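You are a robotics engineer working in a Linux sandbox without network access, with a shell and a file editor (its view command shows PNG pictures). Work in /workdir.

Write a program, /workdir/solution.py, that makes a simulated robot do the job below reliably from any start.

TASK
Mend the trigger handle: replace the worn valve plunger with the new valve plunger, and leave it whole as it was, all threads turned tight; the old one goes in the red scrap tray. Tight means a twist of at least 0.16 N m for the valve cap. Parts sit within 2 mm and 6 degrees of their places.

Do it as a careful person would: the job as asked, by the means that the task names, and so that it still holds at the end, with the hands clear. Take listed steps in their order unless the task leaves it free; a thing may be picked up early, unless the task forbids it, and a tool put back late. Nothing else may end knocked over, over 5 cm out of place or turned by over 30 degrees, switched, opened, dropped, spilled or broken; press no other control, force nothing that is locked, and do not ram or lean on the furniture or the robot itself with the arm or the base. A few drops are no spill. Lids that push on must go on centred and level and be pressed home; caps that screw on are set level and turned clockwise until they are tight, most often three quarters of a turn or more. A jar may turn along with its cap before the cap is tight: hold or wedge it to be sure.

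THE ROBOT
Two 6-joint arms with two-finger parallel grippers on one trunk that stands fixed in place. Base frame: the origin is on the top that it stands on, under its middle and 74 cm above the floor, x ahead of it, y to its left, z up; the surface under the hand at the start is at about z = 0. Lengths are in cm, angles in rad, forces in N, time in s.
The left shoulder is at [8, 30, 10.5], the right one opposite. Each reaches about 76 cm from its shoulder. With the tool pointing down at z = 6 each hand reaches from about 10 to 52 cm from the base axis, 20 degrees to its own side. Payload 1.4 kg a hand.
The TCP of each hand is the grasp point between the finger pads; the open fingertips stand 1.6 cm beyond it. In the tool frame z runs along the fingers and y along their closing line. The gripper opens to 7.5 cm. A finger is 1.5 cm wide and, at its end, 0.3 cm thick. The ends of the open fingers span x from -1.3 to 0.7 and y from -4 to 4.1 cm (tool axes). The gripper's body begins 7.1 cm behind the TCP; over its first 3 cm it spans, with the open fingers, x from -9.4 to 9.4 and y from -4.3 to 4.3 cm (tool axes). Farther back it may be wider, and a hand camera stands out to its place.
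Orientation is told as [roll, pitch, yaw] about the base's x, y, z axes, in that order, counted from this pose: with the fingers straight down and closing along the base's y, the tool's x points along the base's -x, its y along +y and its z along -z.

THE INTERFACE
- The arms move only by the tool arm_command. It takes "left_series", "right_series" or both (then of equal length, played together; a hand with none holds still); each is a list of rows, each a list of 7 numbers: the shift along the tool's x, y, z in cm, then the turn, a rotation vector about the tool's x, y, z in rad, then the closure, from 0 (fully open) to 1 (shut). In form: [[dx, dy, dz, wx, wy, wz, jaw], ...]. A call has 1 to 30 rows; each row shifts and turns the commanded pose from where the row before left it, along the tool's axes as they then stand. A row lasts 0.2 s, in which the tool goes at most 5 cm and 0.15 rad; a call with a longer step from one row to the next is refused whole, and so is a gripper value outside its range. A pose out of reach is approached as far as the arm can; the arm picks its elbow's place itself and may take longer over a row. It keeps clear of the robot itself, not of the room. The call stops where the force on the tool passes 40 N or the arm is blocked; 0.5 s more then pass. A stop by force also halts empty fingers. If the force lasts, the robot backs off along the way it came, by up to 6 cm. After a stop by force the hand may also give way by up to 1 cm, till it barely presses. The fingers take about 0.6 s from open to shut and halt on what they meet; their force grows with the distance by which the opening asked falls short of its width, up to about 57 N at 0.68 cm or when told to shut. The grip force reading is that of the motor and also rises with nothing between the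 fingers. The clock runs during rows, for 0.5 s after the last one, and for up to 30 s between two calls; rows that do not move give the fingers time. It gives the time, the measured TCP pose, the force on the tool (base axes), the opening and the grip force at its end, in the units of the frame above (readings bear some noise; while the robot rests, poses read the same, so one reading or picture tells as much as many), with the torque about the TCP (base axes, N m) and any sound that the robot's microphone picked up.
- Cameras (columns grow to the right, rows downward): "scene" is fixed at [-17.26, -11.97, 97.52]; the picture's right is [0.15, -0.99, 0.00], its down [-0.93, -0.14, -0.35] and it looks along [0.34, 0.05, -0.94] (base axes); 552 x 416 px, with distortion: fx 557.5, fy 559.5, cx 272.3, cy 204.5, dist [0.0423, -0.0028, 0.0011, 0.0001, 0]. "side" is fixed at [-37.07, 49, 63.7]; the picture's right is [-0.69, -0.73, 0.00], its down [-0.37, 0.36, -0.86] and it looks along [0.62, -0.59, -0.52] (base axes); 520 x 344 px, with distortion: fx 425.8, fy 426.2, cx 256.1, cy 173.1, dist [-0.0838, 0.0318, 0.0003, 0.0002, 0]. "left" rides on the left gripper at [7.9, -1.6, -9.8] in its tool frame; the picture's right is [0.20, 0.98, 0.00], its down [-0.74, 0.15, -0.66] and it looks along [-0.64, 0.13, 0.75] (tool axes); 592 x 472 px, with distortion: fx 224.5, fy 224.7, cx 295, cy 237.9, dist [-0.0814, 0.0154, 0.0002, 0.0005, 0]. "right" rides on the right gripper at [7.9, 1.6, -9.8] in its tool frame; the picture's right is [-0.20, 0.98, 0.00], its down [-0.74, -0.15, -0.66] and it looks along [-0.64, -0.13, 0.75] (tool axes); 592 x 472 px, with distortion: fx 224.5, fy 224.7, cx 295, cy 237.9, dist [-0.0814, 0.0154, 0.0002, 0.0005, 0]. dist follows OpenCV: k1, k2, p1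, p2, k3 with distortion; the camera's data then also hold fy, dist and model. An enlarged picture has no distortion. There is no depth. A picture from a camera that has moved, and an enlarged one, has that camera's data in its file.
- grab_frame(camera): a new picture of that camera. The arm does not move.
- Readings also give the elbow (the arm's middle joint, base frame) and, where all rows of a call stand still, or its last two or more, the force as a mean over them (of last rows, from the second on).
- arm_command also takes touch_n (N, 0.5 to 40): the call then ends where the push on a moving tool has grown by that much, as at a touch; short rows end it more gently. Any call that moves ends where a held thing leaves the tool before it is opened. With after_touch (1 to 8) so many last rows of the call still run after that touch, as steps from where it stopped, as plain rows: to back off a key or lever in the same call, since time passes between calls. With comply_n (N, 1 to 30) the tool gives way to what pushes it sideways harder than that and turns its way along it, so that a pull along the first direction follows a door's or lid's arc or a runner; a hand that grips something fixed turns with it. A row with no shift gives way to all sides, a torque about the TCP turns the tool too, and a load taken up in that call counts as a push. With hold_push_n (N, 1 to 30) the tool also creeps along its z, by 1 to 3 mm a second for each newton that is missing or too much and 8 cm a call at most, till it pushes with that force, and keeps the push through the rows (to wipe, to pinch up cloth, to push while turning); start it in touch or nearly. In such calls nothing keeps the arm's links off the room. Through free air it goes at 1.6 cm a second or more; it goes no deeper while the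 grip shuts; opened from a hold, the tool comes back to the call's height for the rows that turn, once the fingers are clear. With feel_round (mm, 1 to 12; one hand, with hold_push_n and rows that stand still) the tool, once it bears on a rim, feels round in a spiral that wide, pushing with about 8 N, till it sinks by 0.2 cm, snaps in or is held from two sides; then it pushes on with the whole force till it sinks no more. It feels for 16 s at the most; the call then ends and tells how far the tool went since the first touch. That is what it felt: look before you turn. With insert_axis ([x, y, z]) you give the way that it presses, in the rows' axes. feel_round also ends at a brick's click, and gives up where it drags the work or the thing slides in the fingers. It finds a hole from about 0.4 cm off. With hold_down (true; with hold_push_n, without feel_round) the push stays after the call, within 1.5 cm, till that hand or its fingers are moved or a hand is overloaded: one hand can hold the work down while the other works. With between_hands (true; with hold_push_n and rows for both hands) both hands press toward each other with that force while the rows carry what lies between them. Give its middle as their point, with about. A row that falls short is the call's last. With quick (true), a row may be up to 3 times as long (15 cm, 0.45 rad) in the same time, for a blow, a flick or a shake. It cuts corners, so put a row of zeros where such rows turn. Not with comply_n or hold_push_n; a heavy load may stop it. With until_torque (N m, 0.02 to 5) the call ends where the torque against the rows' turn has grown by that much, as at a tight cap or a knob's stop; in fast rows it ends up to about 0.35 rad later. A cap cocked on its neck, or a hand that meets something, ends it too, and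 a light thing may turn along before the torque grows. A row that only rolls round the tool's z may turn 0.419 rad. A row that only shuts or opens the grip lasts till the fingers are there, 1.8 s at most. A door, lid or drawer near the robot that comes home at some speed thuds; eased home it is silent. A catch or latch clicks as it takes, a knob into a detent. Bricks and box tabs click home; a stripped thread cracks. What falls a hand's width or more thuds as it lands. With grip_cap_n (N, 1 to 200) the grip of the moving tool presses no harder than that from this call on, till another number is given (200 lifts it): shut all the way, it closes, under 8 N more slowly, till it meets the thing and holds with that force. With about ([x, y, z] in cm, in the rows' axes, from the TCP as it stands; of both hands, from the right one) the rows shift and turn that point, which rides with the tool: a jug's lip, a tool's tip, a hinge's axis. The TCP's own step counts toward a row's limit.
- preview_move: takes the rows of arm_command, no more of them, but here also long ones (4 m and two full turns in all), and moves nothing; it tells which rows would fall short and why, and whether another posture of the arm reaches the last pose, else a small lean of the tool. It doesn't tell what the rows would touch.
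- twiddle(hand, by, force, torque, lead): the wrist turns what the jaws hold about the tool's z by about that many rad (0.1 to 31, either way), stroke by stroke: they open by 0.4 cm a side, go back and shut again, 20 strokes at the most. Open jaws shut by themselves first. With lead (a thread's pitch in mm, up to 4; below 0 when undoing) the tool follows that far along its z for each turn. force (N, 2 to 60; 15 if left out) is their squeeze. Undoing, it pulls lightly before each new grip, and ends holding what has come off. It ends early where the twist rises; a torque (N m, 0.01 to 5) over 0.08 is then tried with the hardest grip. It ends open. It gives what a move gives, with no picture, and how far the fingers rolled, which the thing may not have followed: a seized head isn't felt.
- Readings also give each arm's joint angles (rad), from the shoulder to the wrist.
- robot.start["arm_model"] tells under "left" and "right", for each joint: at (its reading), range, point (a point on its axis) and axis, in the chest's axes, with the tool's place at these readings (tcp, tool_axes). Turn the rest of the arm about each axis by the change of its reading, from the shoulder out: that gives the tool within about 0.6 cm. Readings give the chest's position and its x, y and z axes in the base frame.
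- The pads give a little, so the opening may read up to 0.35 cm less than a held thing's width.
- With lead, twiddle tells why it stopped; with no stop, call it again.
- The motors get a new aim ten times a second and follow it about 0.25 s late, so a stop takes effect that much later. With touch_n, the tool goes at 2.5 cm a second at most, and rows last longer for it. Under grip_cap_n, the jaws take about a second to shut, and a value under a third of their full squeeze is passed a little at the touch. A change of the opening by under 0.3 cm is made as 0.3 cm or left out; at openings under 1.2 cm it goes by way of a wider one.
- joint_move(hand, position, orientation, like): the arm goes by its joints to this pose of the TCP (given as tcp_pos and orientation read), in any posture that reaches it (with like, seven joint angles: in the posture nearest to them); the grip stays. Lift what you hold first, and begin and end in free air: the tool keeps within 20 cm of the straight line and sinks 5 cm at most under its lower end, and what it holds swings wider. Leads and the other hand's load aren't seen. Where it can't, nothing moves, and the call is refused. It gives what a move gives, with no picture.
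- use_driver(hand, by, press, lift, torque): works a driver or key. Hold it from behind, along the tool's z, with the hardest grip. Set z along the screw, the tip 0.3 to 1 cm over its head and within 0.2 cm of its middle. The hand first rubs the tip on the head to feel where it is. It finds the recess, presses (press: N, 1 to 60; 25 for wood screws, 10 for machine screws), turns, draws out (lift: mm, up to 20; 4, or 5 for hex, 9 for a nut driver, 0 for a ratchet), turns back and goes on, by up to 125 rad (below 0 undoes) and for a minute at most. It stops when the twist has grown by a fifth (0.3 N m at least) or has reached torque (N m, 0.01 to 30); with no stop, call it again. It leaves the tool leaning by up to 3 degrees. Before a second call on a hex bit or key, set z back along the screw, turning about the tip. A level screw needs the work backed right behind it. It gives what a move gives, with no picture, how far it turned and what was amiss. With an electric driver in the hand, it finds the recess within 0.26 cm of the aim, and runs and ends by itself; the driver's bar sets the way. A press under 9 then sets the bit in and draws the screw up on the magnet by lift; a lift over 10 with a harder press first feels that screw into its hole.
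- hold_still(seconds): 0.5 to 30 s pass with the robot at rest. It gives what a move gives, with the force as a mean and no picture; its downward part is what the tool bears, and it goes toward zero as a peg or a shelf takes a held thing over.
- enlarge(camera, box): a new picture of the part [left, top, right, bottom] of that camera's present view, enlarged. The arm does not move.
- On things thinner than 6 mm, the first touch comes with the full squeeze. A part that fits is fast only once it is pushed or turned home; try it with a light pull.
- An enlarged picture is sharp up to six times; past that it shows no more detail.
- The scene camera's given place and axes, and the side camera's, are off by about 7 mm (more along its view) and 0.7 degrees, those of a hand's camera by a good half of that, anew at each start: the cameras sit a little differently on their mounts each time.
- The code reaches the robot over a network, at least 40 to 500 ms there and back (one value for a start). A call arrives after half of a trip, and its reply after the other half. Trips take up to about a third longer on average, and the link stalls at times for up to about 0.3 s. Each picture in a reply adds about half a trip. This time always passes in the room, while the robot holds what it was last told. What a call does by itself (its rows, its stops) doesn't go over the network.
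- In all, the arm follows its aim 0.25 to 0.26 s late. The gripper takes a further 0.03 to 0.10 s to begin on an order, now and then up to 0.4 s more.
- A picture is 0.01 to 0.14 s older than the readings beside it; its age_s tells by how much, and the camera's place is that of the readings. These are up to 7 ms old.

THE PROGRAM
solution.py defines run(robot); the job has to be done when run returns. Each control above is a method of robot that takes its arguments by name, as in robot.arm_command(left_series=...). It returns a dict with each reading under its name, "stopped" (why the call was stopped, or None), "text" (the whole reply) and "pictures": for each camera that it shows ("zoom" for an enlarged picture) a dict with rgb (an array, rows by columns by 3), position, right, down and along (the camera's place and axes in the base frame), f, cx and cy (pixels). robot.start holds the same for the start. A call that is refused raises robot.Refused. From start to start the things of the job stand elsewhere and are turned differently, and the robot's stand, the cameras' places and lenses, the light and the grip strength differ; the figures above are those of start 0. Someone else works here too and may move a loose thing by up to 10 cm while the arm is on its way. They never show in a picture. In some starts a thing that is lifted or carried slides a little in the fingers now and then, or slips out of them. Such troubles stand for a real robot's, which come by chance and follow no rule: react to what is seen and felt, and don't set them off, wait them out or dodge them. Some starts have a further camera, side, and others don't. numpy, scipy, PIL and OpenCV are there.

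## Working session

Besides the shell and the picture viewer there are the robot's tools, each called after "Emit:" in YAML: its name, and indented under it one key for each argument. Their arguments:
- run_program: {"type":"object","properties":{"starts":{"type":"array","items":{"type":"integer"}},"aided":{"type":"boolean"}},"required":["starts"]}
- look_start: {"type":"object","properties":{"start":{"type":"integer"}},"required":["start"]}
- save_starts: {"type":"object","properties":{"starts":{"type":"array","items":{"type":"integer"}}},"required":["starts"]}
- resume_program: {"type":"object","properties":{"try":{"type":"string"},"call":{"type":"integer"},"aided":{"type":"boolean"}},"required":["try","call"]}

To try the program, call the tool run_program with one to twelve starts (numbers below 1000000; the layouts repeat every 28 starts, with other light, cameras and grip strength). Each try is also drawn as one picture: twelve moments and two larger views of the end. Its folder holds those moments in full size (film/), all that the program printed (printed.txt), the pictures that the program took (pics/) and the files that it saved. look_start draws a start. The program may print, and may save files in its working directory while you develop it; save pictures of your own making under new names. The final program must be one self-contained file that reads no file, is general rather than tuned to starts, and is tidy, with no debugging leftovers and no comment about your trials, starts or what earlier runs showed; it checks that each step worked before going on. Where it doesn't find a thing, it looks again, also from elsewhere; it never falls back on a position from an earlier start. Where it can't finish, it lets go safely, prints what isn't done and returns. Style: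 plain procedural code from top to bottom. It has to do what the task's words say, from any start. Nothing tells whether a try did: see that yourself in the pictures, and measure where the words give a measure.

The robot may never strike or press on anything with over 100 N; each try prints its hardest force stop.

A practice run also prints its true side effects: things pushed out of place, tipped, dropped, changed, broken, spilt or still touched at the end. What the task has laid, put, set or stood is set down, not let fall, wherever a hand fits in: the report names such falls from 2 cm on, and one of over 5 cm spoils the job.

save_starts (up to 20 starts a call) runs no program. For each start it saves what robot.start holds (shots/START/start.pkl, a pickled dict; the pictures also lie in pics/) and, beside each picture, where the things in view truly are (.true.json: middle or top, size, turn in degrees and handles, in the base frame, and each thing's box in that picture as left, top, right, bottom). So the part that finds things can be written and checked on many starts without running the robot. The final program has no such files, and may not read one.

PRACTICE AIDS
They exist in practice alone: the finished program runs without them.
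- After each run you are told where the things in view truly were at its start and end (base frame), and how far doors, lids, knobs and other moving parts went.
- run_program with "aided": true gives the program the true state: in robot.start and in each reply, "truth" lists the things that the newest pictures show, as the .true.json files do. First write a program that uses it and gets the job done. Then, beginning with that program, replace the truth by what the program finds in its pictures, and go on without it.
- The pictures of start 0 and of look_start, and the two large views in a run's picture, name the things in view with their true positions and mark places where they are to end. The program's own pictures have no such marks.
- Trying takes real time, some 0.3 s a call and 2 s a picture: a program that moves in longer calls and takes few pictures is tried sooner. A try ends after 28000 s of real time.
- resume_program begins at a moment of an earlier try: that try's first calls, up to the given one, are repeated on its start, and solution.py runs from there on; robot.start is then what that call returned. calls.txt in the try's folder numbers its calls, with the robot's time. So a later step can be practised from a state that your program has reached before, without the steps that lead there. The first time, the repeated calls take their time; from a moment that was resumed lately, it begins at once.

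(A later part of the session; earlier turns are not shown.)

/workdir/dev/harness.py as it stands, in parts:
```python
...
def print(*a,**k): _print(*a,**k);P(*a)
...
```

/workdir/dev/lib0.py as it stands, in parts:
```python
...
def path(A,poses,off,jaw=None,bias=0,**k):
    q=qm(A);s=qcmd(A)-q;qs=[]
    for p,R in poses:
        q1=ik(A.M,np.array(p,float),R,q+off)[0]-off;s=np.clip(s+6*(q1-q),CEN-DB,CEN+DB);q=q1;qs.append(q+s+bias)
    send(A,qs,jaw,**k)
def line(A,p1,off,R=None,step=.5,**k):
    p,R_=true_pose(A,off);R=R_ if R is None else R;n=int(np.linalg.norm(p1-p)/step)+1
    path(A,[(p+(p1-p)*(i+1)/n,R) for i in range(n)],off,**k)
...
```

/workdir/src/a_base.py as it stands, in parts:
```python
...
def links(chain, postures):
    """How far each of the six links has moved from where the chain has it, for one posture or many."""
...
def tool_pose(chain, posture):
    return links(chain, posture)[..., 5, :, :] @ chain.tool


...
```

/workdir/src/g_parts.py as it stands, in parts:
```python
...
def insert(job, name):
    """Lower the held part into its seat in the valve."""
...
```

View /workdir/dev/m.png

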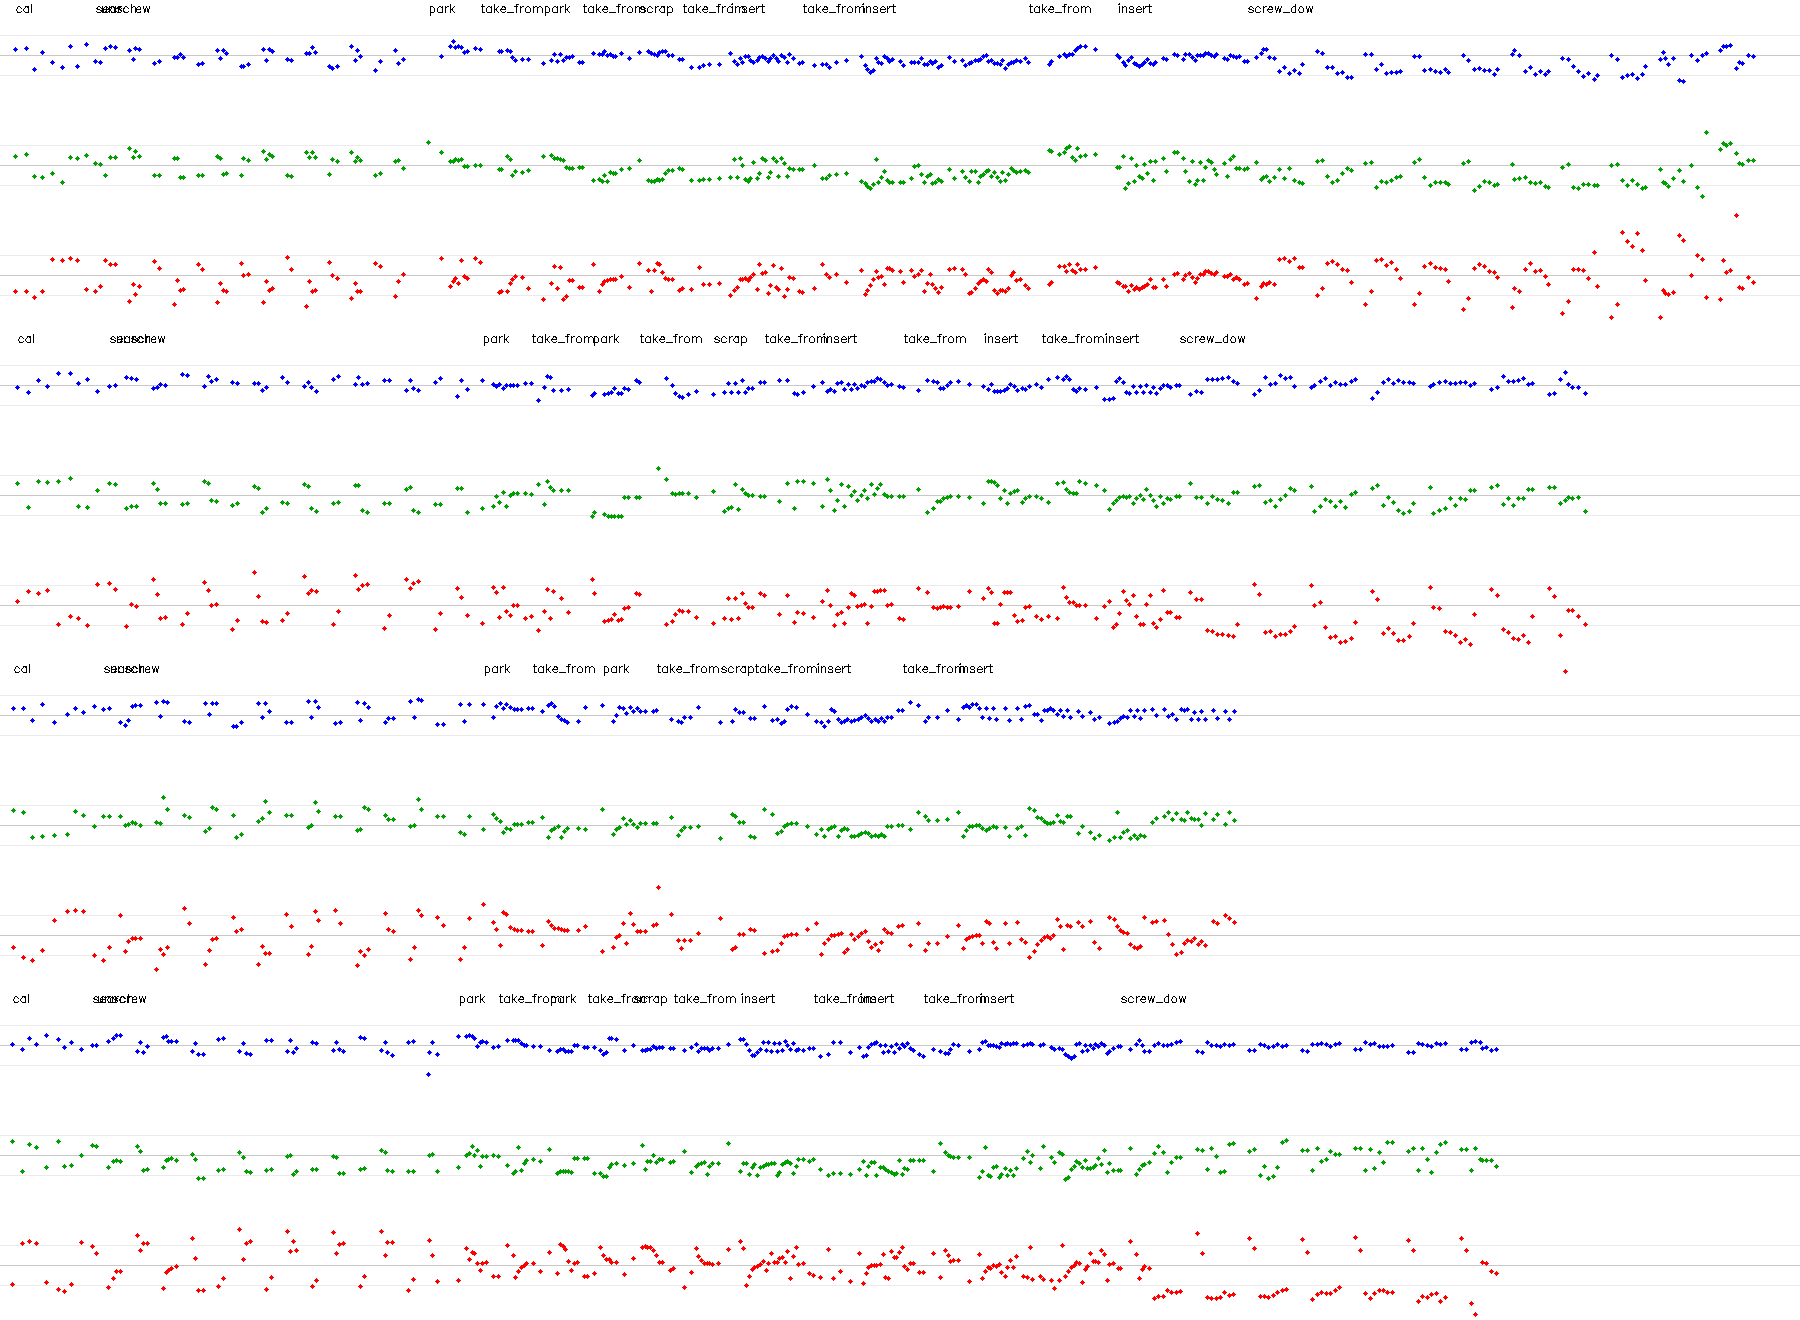

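```bash
cd /workdir; cat > dev/t32.py <<'E'
import sys;sys.path.insert(0,'/workdir/dev')
from ld import *
runs=sys.argv[1:]
im=np.full((len(runs)*480,1800,3),255,np.uint8)
for k,run in enumerate(runs):
    M=pickle.load(open(f'/workdir/runs/{run}/moves.pkl','rb'));a=pickle.load(open(glob.glob(f'/workdir/runs/{run}/job_*.pkl')[0],'rb'))['arm'];ch=a.read;TA=[]
    for m in M:
        mv=links(ch,m['q']);ax=(mv[:,:3,:3]@ch.axes[...,None])[...,0];pt=(mv[:,:3,:3]@ch.points[...,None])[...,0]+mv[:,:3,3];p=tool_pose(ch,m['q'])[:3,3]
        TA.append(-(ax*(m['T']+np.cross((p-pt)/100,m['F']))).sum(1))
    TA=np.array(TA);S=np.array([m['slack'] for m in M]);t=np.array([m['clock'] for m in M]);out=[]
    for j in range(6):
        dS,dT=np.diff(S[:,j]),np.diff(TA[:,j]);g=(dS@dT)/(dT@dT);g2=(dS@dS)/(dS@dT);res=S[:,j]-TA[:,j]*np.sqrt(g*g2)*np.sign(g);out.append(f'{1/g:.1f}/{1/g2:.1f} sd{np.diff(res).std()*707:.1f}')
        y0=k*480+40+j*80;cv2.line(im,(0,y0),(1800,y0),(200,200,200))
        for x,r in zip(t,res): cv2.circle(im,(int(x*2.8),int(y0-r*1e3)),2,[(255,0,0),(0,160,0),(0,0,255)][j%3],-1)
    print(run,out)
    last=''
    for m in M:
        tt=m['tag'].split('/')[0]
        if tt!=last: cv2.putText(im,tt[:9],(int(m['clock']*2.8),k*480+12),0,.4,(0,0,0));last=tt
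cv2.imwrite('/workdir/dev/m.png',im)
E
python dev/t32.py 017_start0 017_start22 017_start18
```

```text
017_start0 ['39.6/0.3 sd75.4', '-3584.6/-0.2 sd21.6', '88.1/75.3 sd5.5', '204.7/4.2 sd23.0', '-180.8/-5.7 sd9.5', '423.2/0.0 sd54.2']
017_start22 ['95.5/0.5 sd34.1', '692.2/4.3 sd9.8', '91.1/77.0 sd5.5', '248.6/6.9 sd13.8', '156.6/6.6 sd9.5', '14.6/1.4 sd25.0']
017_start18 ['397.4/12.3 sd4.8', '-681.1/-5.9 sd19.2', '153.3/99.8 sd8.6', '-175.6/-62.6 sd10.2', '82.2/5.1 sd9.4', '-67.2/-1.8 sd17.3']
```

View /workdir/dev/m.png

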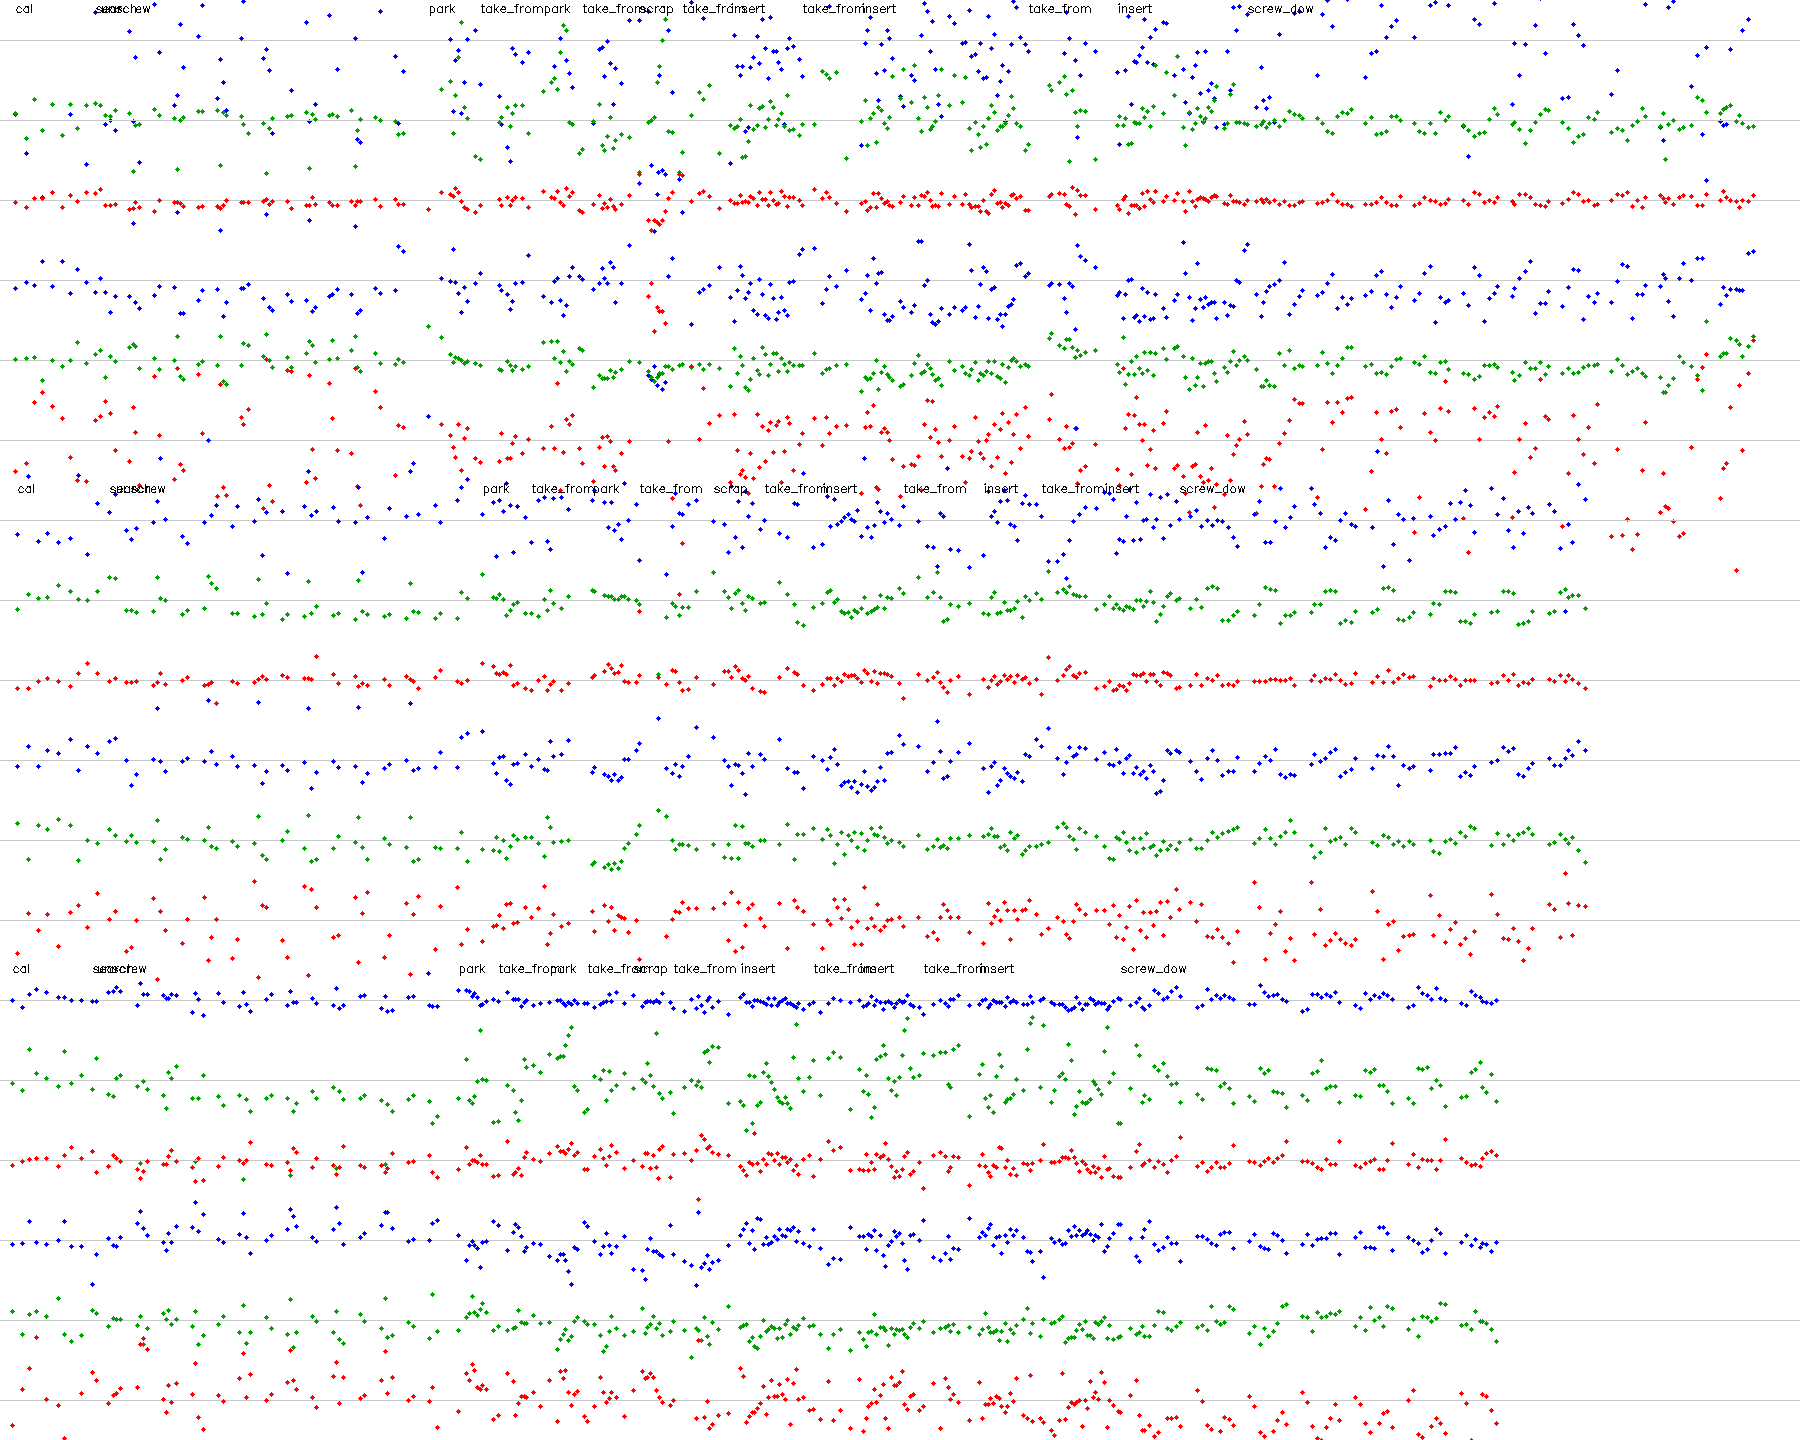

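```bash
cd /workdir; python - <<'E'
import pickle,numpy as np
for s in (0,22,18):
    M=pickle.load(open(f'/workdir/runs/017_start{s}/moves.pkl','rb'));line=''
    for m in M:
        if m['tag']=='screw_down/roll_round':
            if m['gap']>4: print(s,line,'| back',round(m['T'][2],2),int(m['slack'][5]*1e3));line=''
            else: line+=f" {m['T'][2]:.2f}({m['slack'][5]*1e3:.0f})"
    print(s,line)
    print('unscrew',[(float(m['T'][2]),int(m['slack'][5]*1e3)) for m in M if m['tag']=='unscrew/roll_round' and m['gap']<4])
E
grep -n "insert\|lower\|stir" runs/017_start0/printed.txt | cut -c1-150 | tail -28
```

```text
0  0.13(15) 0.12(17) 0.11(13) 0.10(17) 0.12(7) | back -0.06 -20
0  0.06(12) 0.05(14) 0.03(10) 0.09(6) 0.11(5) | back -0.05 -29
0  0.06(15) 0.10(16) 0.08(10) 0.09(12) 0.11(5) | back 0.0 -29
0  0.11(9) 0.09(11) 0.10(7) 0.10(6) 0.08(5) | back -0.06 -34
0  0.09(7) 0.08(11) 0.09(9) 0.11(4) 0.09(3) | back -0.05 -32
0  0.08(5) 0.16(11) 0.11(4) 0.04(5) 0.10(-1) | back -0.08 -38
0  0.09(6) 0.08(5) 0.12(5) 0.11(-3) 0.36(22) | back -0.06 -42
0  0.55(43) 0.37(34) 0.42(29) 0.51(42) 0.32(25) | back -0.05 -42
0  0.48(40) 0.46(34) -0.03(0) 0.11(19) 0.13(15) | back -0.08 -24
0  0.61(60)
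unscrew [(-0.16, -26), (-0.09, -29), (-0.08, -27), (-0.07, -27), (-0.12, -31), (-0.11, -23), (-0.08, -21)]
22  0.13(-25) 0.11(-26) 0.07(-29) 0.10(-30) 0.12(-30) 0.09(-31) | back -0.08 20
22  0.08(-27) 0.13(-26) 0.09(-32) 0.13(-30) 0.13(-29) 0.14(-26) | back -0.06 19
22  0.12(-22) 0.13(-33) 0.09(-31) 0.11(-38) 0.13(-36) 0.11(-34) | back -0.06 13
22  0.14(-28) 0.12(-23) 0.13(-28) 0.07(-36) 0.08(-36) 0.12(-31) | back -0.11 17
22  0.13(-27) 0.09(-28) 0.09(-31) 0.07(-38) 0.07(-34) 0.08(-39) | back -0.09 15
22  0.13(-25) 0.10(-27) 0.13(-34) 0.09(-35) 0.09(-30) 0.11(-38) | back -0.07 16
22  0.18(-30) 0.61(-67)
unscrew [(-0.1, 25), (-0.1, 22), (-0.11, 32), (-0.08, 28), (-0.12, 29), (-0.1, 25), (-0.09, 16)]
18  0.17(-34) 0.12(-31) 0.11(-32) 0.09(-26) 0.13(-27) 0.11(-28) | back -0.1 31
18  0.09(-33) 0.09(-33) 0.10(-33) 0.12(-33) 0.14(-27) 0.15(-30) | back -0.1 26
18  0.13(-31) 0.10(-31) 0.09(-33) 0.12(-31) 0.13(-28) 0.11(-26) | back -0.07 25
18  0.10(-35) 0.16(-30) 0.11(-28) 0.09(-28) 0.12(-28) 0.10(-25) | back -0.09 27
18  0.14(-29) 0.11(-34) 0.12(-28) 0.12(-26) 0.11(-26) 0.07(-28) | back -0.09 24
18  0.10(-36) 0.12(-31) 0.14(-32) 0.09(-30) 0.08(-29) 0.13(-36) | back -0.09 26
18  0.16(-39) 0.34(-50) 0.43(-60)
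unscrew [(-0.08, 29), (-0.08, 26), (-0.1, 35), (-0.12, 33), (-0.17, 32), (-0.15, 33), (-0.05, 24)]
48:[165s c75]  lower 0.70 -0.70 -> 0.37 tcp [ -2.04 -49.77   3.19] tilt[0.9 1.2] slack [  8  27  23 -37   6  15] gap 2.89 foot [ -2.03 -49.8    0.37] 
61:[202s c97]  lower 0.70 -0.70 -> -0.06 tcp [ 24.01 -46.07   3.  ] tilt[-1.8 -1. ] slack [ -2  29  29 -41  -3 -21] gap 1.33 foot [ 24.03 -46.03  -0.0
71:[238s c123]  lower 1.20 -1.50 0.40 -> -0.49 tcp [18.19  9.2   4.87] tilt[ 1. -0.] slack [  3  -9  33 -46  -9  -4] gap 0.74 foot [18.16  9.16 -0.09]
83:[257s c135] > insert new plunger
87:[281s c157]  lower 3.45 -0.40 -> -0.06 tcp [ 14.37 -19.8    8.66] tilt[0.4 0.6] slack [ -7  -4  21 -27 -12 -15] gap 0.78 foot [ 14.36 -19.78   3.94
88:[285s c160] insert new plunger -> None 
99:[302s c170] > insert spring
103:[319s c183]  lower 2.60 -0.40 -> 1.83 tcp [ 14.29 -19.84  10.87] tilt[-1.7 -0.4] slack [ -5   7  24 -31 -18   5] gap 1.33 foot [ 14.28 -19.87   8.
104:[323s c185]   lower 1.38 1.13 -> 1.78 tcp [ 14.25 -19.84  10.81] tilt[-1.6 -0.2] slack [-11  11  31 -39 -18  -8] gap 1.33 foot [ 14.24 -19.85   7.
105:[327s c187]   lower 1.38 1.13 -> 1.76 tcp [ 14.22 -19.91  10.79] tilt[-1.6 -0.2] slack [ -7  15  27 -39  -1  -1] gap 1.33 foot [ 14.22 -19.93   7.
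106:[327s c187]  stir 1.83 -> 1.76 tcp [ 14.22 -19.91  10.79] tilt[-1.6 -0.2] slack [ -7  15  27 -39  -1  -1] gap 1.33 foot [ 14.22 -19.93   7.96] til
110:[336s c197]  lower 2.60 -0.40 -> 1.72 tcp [ 14.33 -19.79  10.77] tilt[-2.1 -0.4] slack [-10  11  33 -36 -17 -13] gap 1.33 foot [ 14.35 -19.77   7.
111:[341s c199]   lower 1.27 1.02 -> 1.55 tcp [ 14.17 -19.97  10.61] tilt[-2.5 -0.9] slack [ -6  11  27 -41 -14   6] gap 1.33 foot [ 14.18 -19.98   7.
112:[345s c201]   lower 1.27 1.02 -> 1.52 tcp [ 14.2  -19.98  10.57] tilt[-2.5 -1.1] slack [-10   9  27 -40 -13   1] gap 1.33 foot [ 14.2  -20.     7.
113:[345s c201]  stir 1.72 -> 1.52 tcp [ 14.2  -19.98  10.57] tilt[-2.5 -1.1] slack [-10   9  27 -40 -13   1] gap 1.33 foot [ 14.2  -20.     7.72] til
117:[362s c219]  lower 2.60 -0.40 -> -0.28 tcp [ 14.29 -19.78   8.77] tilt[-2.5 -1. ] slack [ -8   0  17 -17  -6   2] gap 1.33 foot [ 14.29 -19.79   5
118:[366s c222] insert spring -> None 
129:[391s c238] > insert cap
133:[413s c254]  lower 2.50 -0.40 -> 0.38 tcp [ 14.33 -19.72   9.99] tilt[0.1 0.1] slack [ -7  19  31 -31   4 -12] gap 2.89 foot [ 14.35 -19.7    6.98
134:[417s c256]   lower -0.07 -0.32 -> 0.33 tcp [ 14.29 -19.68   9.94] tilt[0.1 0.4] slack [ -4   6  36 -36  -6 -12] gap 2.89 foot [ 14.3  -19.63   6.
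135:[421s c258]   lower -0.07 -0.32 -> 0.29 tcp [ 14.25 -19.79   9.89] tilt[-0.1  0.2] slack [  0  22  34 -38  13   1] gap 2.89 foot [ 14.25 -19.76   
136:[421s c258]  stir 0.38 -> 0.29 tcp [ 14.25 -19.79   9.89] tilt[-0.1  0.2] slack [  0  22  34 -38  13   1] gap 2.89 foot [ 14.25 -19.76   6.89] til
140:[435s c272]  lower 2.50 -0.40 -> 0.87 tcp [ 14.33 -19.83  10.48] tilt[-0.9 -0.9] slack [  0   3  32 -29  -9   2] gap 2.89 foot [ 14.33 -19.82   7.
141:[438s c274]   lower 0.42 0.17 -> 0.08 tcp [ 14.28 -19.83   9.69] tilt[-0.9 -0.9] slack [ -4 -11  12 -11 -12  -2] gap 2.89 foot [ 14.28 -19.83   6.
142:[438s c274]  stir 0.87 -> 0.08 tcp [ 14.28 -19.83   9.69] tilt[-0.9 -0.9] slack [ -4 -11  12 -11 -12  -2] gap 2.89 foot [ 14.28 -19.83   6.68] til
143:[440s c276]  lower 0.08 -0.40 -> -0.17 tcp [ 14.32 -19.75   9.44] tilt[-0.8 -0.7] slack [ -2   9  25 -21   8  -4] gap 2.89 foot [ 14.33 -19.74   6
144:[444s c279] insert cap -> None 
```

```bash
cd /workdir && wc -l src/*.py && cat src/a_base.py src/b_survey.py
```

```text
  274 src/a_base.py
   87 src/b_survey.py
  281 src/c_motion.py
  217 src/d_edges.py
  136 src/e_calib.py
  186 src/f_find.py
  229 src/g_parts.py
   91 src/h_cap.py
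   37 src/i_run.py
 1538 total
"""Mend the trigger handle: change the valve plunger and screw the cap down again.

Lengths are in cm and angles in rad. A pose is a 4 x 4 matrix in the base frame; a posture holds the six joint
angles of an arm. The handle's frame lies on the bench under the valve, with x toward the white tube.
"""
from types import SimpleNamespace

import cv2
import numpy as np
from scipy.optimize import least_squares
from scipy.spatial.transform import Rotation

JOINTS = [0, 1, 3, 4, 5, 6]             # the readings that belong to the six real joints
DOWN = np.diag([-1.0, 1.0, -1.0])       # the tool's axes with the fingers straight down
UP = np.array([0.0, 0.0, 1.0])
PAD = np.array([0.0, 0.0, 1.0])         # the middle of the finger pads in the tool frame
NECK = 6.85                             # the height of the valve's mouth

# Each part's size, the height of its foot in the valve, and where, how wide and how hard it is gripped.
PLUNGER = SimpleNamespace(radius=0.75, height=4.5, seat=4.0, grip=3.85, width=0.8, force=30)
PARTS = {"cap": SimpleNamespace(radius=1.5, height=3.2, seat=6.6, grip=1.9, width=2.92, force=35),
         "spring": SimpleNamespace(radius=0.7, height=2.6, seat=6.2, grip=1.9, width=1.3, force=12),
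         "new plunger": PLUNGER, "worn plunger": PLUNGER}


class Unfinished(Exception):
    """A step could not be done."""


class Slipped(Unfinished):
    """The part has left the fingers."""


# ---------------------------------------------------------------- geometry

def turn(vector):
    return cv2.Rodrigues(np.asarray(vector, float))[0]


def rotvec(matrix):
    return Rotation.from_matrix(matrix).as_rotvec()


def frame(position, axes=np.eye(3)):
    pose = np.eye(4)
    pose[:3, :3], pose[:3, 3] = axes, position
    return pose


def flat(x, y, yaw):
    return frame([x, y, 0], turn([0, 0, yaw]))


def inverse(pose):
    return frame(-pose[:3, :3].T @ pose[:3, 3], pose[:3, :3].T)


def carry(pose, points):
    return np.asarray(points, float) @ pose[:3, :3].T + pose[:3, 3]


def nudge(step):
    """The pose of a small step: three shifts, then a rotation vector."""
    return frame(step[:3], turn(step[3:6]))


def step_of(pose):
    return np.r_[pose[:3, 3], rotvec(pose[:3, :3])]


def raised(pose, height):
    return frame(height * UP) @ pose


def orthonormal(matrix):
    u, _, vt = np.linalg.svd(np.array(matrix, float))
    return u @ vt


def lattice(*axes):
    return np.stack(np.meshgrid(*axes, indexing="ij"), -1).reshape(-1, len(axes)).astype(float)


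def ramp(value, low, high):
    return np.clip((value - low) / (high - low), 0, 1)


def wrap(angle):
    return (angle + np.pi) % (2 * np.pi) - np.pi


# ---------------------------------------------------------------- the arms' kinematics and bulk

def make_chain(zero, points, axes, tool):
    """An arm's joint axes and tool as they stand at the posture called zero."""
    return SimpleNamespace(zero=zero, points=points, axes=axes, tool=tool,
                           cross=np.array([np.cross(np.eye(3), axis) for axis in axes]))


def make_arm(start, hand):
    """An arm has two chains: one that gives its readings, and one, to be calibrated, that gives its true place."""
    model = start["arm_model"][hand]
    chest = frame(start["chest position"], orthonormal(start["chest axes"]).T)
    axes = np.array(model["axis"])[JOINTS] @ chest[:3, :3].T
    chain = make_chain(np.array(model["at"])[JOINTS], carry(chest, np.array(model["point"])[JOINTS]),
                       axes / np.linalg.norm(axes, axis=1)[:, None],
                       chest @ frame(model["tcp"], orthonormal(model["tool_axes"]).T))
    arm = SimpleNamespace(hand=hand, read=chain, true=chain, limits=np.array(model["range"])[JOINTS],
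                          heading=np.zeros(6), jaw=0.0, held=None, hold=None,
                          band=np.outer([-1, 1], [0.008, 0.015, 0.017, 0.013, 0.009, 0.013]))
    take_readings(arm, start)
    arm.command = arm.tcp
    arm.camera = inverse(arm.tcp) @ make_view(start["pictures"][hand]).pose
    return arm


def take_readings(arm, reply):
    axes = Rotation.from_euler("xyz", reply[arm.hand + "_orientation"]).as_matrix() @ DOWN
    arm.tcp = frame(reply[arm.hand + "_tcp_pos"], axes)
    arm.reading = {key: reply[arm.hand + name] for key, name in
                   (("position", "_tcp_pos"), ("orientation", "_orientation"), ("like", "_joint angles"))}
    arm.angles = solve(arm.read, arm.tcp, np.array(reply[arm.hand + "_joint angles"])[JOINTS])[0]
    arm.gap = reply[arm.hand + "_finger_gap"]
    arm.force = np.array(reply[arm.hand + "_wrist_force"])
    arm.torque = np.array(reply[arm.hand + "_torque"])


def links(chain, postures):
    """How far each of the six links has moved from where the chain has it, for one posture or many."""
    angle = (np.asarray(postures) - chain.zero)[..., None, None]
    moves = np.zeros(angle.shape[:-2] + (4, 4))
    moves[..., :3, :3] = np.eye(3) + np.sin(angle) * chain.cross + (1 - np.cos(angle)) * (chain.cross @ chain.cross)
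    moves[..., :3, 3] = chain.points - (moves[..., :3, :3] @ chain.points[..., None])[..., 0]
    moves[..., 3, 3] = 1
    for i in range(1, 6):
        moves[..., i, :, :] = moves[..., i - 1, :, :] @ moves[..., i, :, :]
    return moves


def tool_pose(chain, posture):
    return links(chain, posture)[..., 5, :, :] @ chain.tool


def solve(chain, pose, posture):
    """The posture near the given one that has the tool at the pose, and whether there is one."""
    posture = np.array(posture, float)
    for _ in range(40):
        moves = links(chain, posture)
        now = moves[5] @ chain.tool
        error = np.r_[pose[:3, 3] - now[:3, 3], 20 * cv2.Rodrigues(pose[:3, :3] @ now[:3, :3].T)[0].ravel()]
        if np.linalg.norm(error) < 1e-3:
            break
        axes = (moves[:, :3, :3] @ chain.axes[..., None])[..., 0]
        points = (moves[:, :3, :3] @ chain.points[..., None])[..., 0] + moves[:, :3, 3]
        jacobian = np.c_[np.cross(axes, now[:3, 3] - points), 20 * axes].T
        change = np.linalg.solve(jacobian.T @ jacobian + 0.05 * np.eye(6), jacobian.T @ error)
        posture += change * min(1, 0.4 / np.abs(change).max())
    return posture, np.linalg.norm(error) < 0.02


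def gripper_spheres(arm, gap):
    """Spheres (x, y, z, radius) in the tool frame that cover the gripper and its camera."""
    spheres = [(-4.4, 0, -11, 3.4), (-4.4, 0, -16, 3.4), (2, 0, -11.3, 1.2),
               (7.9, 1.6 if arm.hand == "right" else -1.6, -10, 1.9)]
    spheres += [(x, y, -7.3, 1.6) for x in (-8, -4.4, -0.8) for y in (-4, 0, 4)]
    for rise, back in ((0.3, -0.4), (1.6, -1), (3.2, -2.4), (4.8, -4.2), (6.8, -8.4)):
        half = 0.2 + 0.15 * rise
        for x in np.linspace(0.5 - half, back, 2 + int(-back / 2)):
            spheres += [(x, side * (gap / 2 + half), 1.6 - rise, half + 0.1) for side in (-1, 1)]
    return np.array(spheres)


# Where these are among the spheres of an arm.
SHOULDER, UPPER_ARM, HAND, FINGERS = slice(0, 3), slice(2, 10), slice(19, None), slice(32, None)


def arm_spheres(arm, postures, gap):
    """Centres (posture, sphere, xyz) and radii of spheres that cover the arm and, last, what it holds."""
    chain = arm.true
    shoulder, elbow, wrist, swivel = chain.points[1:5]
    top = elbow + 5.8 * np.cross(wrist - elbow, chain.axes[2]) / np.linalg.norm(wrist - elbow)
    hand = gripper_spheres(arm, gap)
    if arm.held:
        part = PARTS[arm.held]
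        axis = carry(arm.hold, lattice([0], [0], np.linspace(part.radius, part.height - part.radius, 3)))
        hand = np.vstack([hand, np.c_[axis, [part.radius] * 3]])
    groups = [(1, [(*shoulder + side * chain.axes[1], 2) for side in (-3.5, 3.5)]),
              (1, [(*shoulder + t * (elbow - shoulder), 3.4) for t in np.linspace(0, 0.85, 7)] + [(*elbow, 5)]),
              (2, [(*top + t * (wrist - top), 3.6) for t in np.linspace(0, 1, 7)] + [(*top, 5)]),
              (3, [(*swivel + 1.8 * np.sign(chain.axes[4] @ (swivel - wrist)) * chain.axes[4], 3.8)]),
              (5, np.c_[carry(chain.tool, hand[:, :3]), hand[:, 3]])]
    link = np.concatenate([[i] * len(group) for i, group in groups])
    spheres = np.vstack([group for _, group in groups])
    moves = links(chain, np.atleast_2d(postures))[:, link]
    return (moves[..., :3, :3] @ spheres[:, :3, None])[..., 0] + moves[..., :3, 3], spheres[:, 3]


# ---------------------------------------------------------------- pictures

def make_view(picture):
    """A picture with its camera's pose (x right, y down, z along) and lens."""
    axes = orthonormal([picture["right"], picture["down"], picture["along"]]).T
    lens = np.array([[picture["f"], 0, picture["cx"]], [0, picture.get("fy", picture["f"]), picture["cy"]], [0, 0, 1]])
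    return SimpleNamespace(rgb=picture["rgb"], pose=frame(picture["position"], axes), lens=lens,
                           dist=np.array(picture.get("dist", np.zeros(5)), float), maps=None, robot=None, grip=None,
                           specks={})


def to_pixels(view, local):
    """Pixels of points in the camera's frame; those behind the camera or far aside land off the picture."""
    depth = np.maximum(local[..., 2], 1e-3)
    x, y = local[..., 0] / depth, local[..., 1] / depth
    k1, k2, p1, p2, k3 = view.dist
    r2 = np.minimum(x * x + y * y, 5)
    gain = 1 + r2 * (k1 + r2 * (k2 + r2 * k3))
    x, y = x * gain + p2 * r2 + 2 * x * (p1 * y + p2 * x), y * gain + p1 * r2 + 2 * y * (p1 * y + p2 * x)
    pixels = np.stack([view.lens[0, 0] * x + view.lens[0, 2], view.lens[1, 1] * y + view.lens[1, 2]], -1)
    return np.where((r2 < 5)[..., None], pixels, -1e3)


def project(view, points):
    return to_pixels(view, carry(inverse(view.pose), points))


def on_level(view, pixels, height):
    """Where the rays of these pixels meet a level plane."""
    plain = cv2.undistortPointsIter(np.array(pixels, float).reshape(-1, 1, 2), view.lens, view.dist, None, None,
                                    (cv2.TERM_CRITERIA_COUNT, 20, 0)).reshape(-1, 2)
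    rays = np.c_[plain, np.ones(len(plain))] @ view.pose[:3, :3].T
    return view.pose[:3, 3] + rays * ((height - view.pose[2, 3]) / np.minimum(rays[:, 2], -1e-3))[:, None]


def pixel_index(view, pixels):
    """Row and column of each pixel, and whether it lies in the picture."""
    size = np.array(view.rgb.shape[1::-1])
    index = np.clip(np.rint(pixels), 0, size - 1).astype(int)
    return index[..., 1], index[..., 0], ((pixels > 0) & (pixels < size - 1)).all(-1)


GREEN, WHITE, ORANGE, YELLOW, RED, BLUE, DARK = range(7)


def colour_maps(view):
    """How well each pixel agrees with each of the named colours, from 0 to 1."""
    if view.maps is None:
        rgb = cv2.GaussianBlur(view.rgb.astype(np.float32), (0, 0), 0.6)
        hue, saturation, value = np.moveaxis(cv2.cvtColor(rgb, cv2.COLOR_RGB2HSV), 2, 0)

        def tone(middle, width, least):
            near = ramp(width - np.abs((hue - middle + 180) % 360 - 180), -2, 2)
            return near * ramp(saturation, 0.75 * least, 1.25 * least) * ramp(value, 25, 45)

        green = tone(150, 28, 0.15)
        bench = np.median(value[green > 0.5]) if (green > 0.5).mean() > 0.02 else 100
        white = ramp(-saturation, -0.22, -0.14) * ramp(value, 0.8 * bench, 1.15 * bench)
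        dark = ramp(-saturation, -0.35, -0.25) * ramp(-value, -1.0 * bench, -0.7 * bench)
        view.maps = np.stack([green, white, tone(20, 10, 0.35), tone(48, 13, 0.45), tone(0, 10, 0.42),
                              tone(218, 24, 0.42), dark], -1).astype(np.float32)
    return view.maps


def robot_depth(view, arms):
    """For each pixel, how far off the nearest part of an arm is."""
    depth = np.full(view.rgb.shape[:2], 1e3, np.float32)
    spheres = [arm_spheres(arm, arm.angles, arm.gap) for arm in arms]
    local = carry(inverse(view.pose), np.vstack([centres[0] for centres, _ in spheres]))
    radii = np.concatenate([radii for _, radii in spheres])
    for i in np.argsort(-local[:, 2]):
        if local[i, 2] > radii[i] + 2:
            centre = np.clip(to_pixels(view, local[i]), -9e3, 9e3).astype(int)
            size = int(view.lens[0, 0] * (radii[i] + 0.4 + 0.005 * local[i, 2]) / local[i, 2])
            cv2.circle(depth, tuple(centre.tolist()), size, float(local[i, 2] - radii[i]), -1)
    return depth


# ---------------------------------------------------------------- finding the big things

def probes(*groups):
    """Rows of x, y, z, colour, weight: where a thing shows a colour, or (weight below 0) does not."""
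    return np.vstack([np.c_[points, np.tile([colour, weight / len(points)], (len(points), 1))]
                      for points, colour, weight in groups])


def on_leaflet(places):
    """Points on the leaflet's leaning face, from (across, share of its height)."""
    places = np.asarray(places, float)
    return np.c_[places[:, 0], 15.1 * places[:, 1] - 9.65, 26.5 * places[:, 1]]


HANDLE_PROBES = probes(
    ([[0, 0, 8.2]], YELLOW, 2), (lattice([-0.7, 0.7], [-0.7, 0.7], [8.2]), YELLOW, 2),
    (lattice([-3, 3], [-3, 3], [8.2]), YELLOW, -1), (lattice(np.arange(-10.5, -2.9, 1.5), [0], [5]), ORANGE, 4),
    (lattice([-16, -9, -5, 2, 9, 11], [-2.2, 2.2], [0.8]), WHITE, 2), (lattice([-13.5, 6.1], [-1, 1], [5.6]), DARK, 1),
    (lattice([-15, -8, 0, 9], [-5, 5], [0]), GREEN, 1), (lattice([-15, -8, 0, 9], [-6, 6], [0]), WHITE, -3))
TRAY_PROBES = probes(
    ([[0, 0, 1.5]], RED, 1), (lattice([-6, -3, 0, 3, 6], [-4, 0, 4], [2]), RED, 6),
    (lattice([-8.5, 8.5], [-3, 0, 3], [2]), RED, -2), (lattice([-5, 0, 5], [-6.5, 6.5], [2]), RED, -2))
LEAFLET_FACE = on_leaflet(lattice(np.linspace(-20, 20, 9), [0.04, 0.4, 0.8, 0.96]))
LEAFLET_PRINT = on_leaflet([[-19, 0.11], [-17, 0.1], [-4, 0.59], [-2, 0.56], [8.5, 0.57], [10.5, 0.54], [-2, 0.28]])
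LEAFLET_PROBES = probes(
    (on_leaflet([[0, 0.4]]), GREEN, -0.1), (LEAFLET_FACE, WHITE, 5), (LEAFLET_FACE, GREEN, -8),
    (LEAFLET_PRINT, ORANGE, 4), (LEAFLET_PRINT, WHITE, -5),
    (lattice(np.linspace(-20, 20, 9), [-10.7, -13], [0]), GREEN, 3),
    (lattice(np.linspace(-20, 20, 9), [-10.7], [0]), WHITE, -2),
    (on_leaflet(lattice([-22, 22], [0.05, 0.2, 0.35, 0.5])), GREEN, 2))


def agreement(views, marks, places):
    """How well the views bear out a thing at each place (x, y, yaw): about 1 for each view that shows it whole."""
    cos, sin = np.cos(places[:, 2:]), np.sin(places[:, 2:])
    points = np.stack([places[:, :1] + cos * marks[:, 0] - sin * marks[:, 1],
                       places[:, 1:2] + sin * marks[:, 0] + cos * marks[:, 1], 0 * cos + marks[:, 2]], -1)
    total = np.zeros(len(places))
    for view in views:
        local = carry(inverse(view.pose), points)
        row, column, seen = pixel_index(view, to_pixels(view, local))
        seen &= local[..., 2] < view.robot[row, column]
        total += (colour_maps(view)[row, column, marks[:, 3].astype(int)] * seen) @ marks[:, 4]
    return total / np.abs(marks[marks[:, 4] > 0, 4]).sum()


def locate(views, marks, pitch, middle=(30, 0), reach=80):
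    """The place (x, y, yaw) that fits the views best, and its score. The first mark must lie over the origin."""
    spots = lattice(np.arange(-reach, reach, pitch), np.arange(-reach, reach, pitch), [0]) + [*middle, 0]
    if marks[0, 4] > 0:
        spots = spots[agreement(views, marks[:1], spots) > 0.3]
    else:
        spots = spots[spots[:, 0] > 0]
    if not len(spots):
        return None, 0
    places = np.vstack([spots + [0, 0, yaw] for yaw in np.arange(0, 2 * np.pi, np.pi / 12)])
    scores = np.concatenate([agreement(views, marks, part) for part in np.array_split(places, len(places) // 3000 + 1)])
    best, best_score = None, 0
    for place in places[np.argsort(-scores)[:25]]:
        for scale in (0.6, 0.4, 0.2):
            near = place + lattice(*[np.arange(-2, 3)] * 3) * scale * [pitch, pitch, 0.2]
            scores = agreement(views, marks, near)
            place = near[scores >= scores.max() - 0.01].mean(0)
        if scores.max() > best_score:
            best, best_score = place, scores.max()
    return best, best_score



def survey(job):
    """Find the handle, the leaflet and the tray, and take the arm that is nearer to the valve."""
    views = {name: make_view(picture) for name, picture in job.robot.start["pictures"].items()}
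    for view in views.values():
        view.robot = robot_depth(view, [job.arm, job.other])
    fixed = [views[name] for name in job.cameras]
    for name, marks, pitch, among, least in (("leaflet", LEAFLET_PROBES, 3, list(views.values()), 0.45),
                                             ("handle", HANDLE_PROBES, 1, fixed, 0.45),
                                             ("tray", TRAY_PROBES, 2, fixed, 0.5)):
        place, score = locate(among, marks, pitch)
        if score > least:
            job.places[name] = flat(*place)
    if "handle" not in job.places:
        raise Unfinished("the trigger handle was not found")
    if job.places["handle"][1, 3] > 0:
        job.arm, job.other = job.other, job.arm
    job.views = fixed
```

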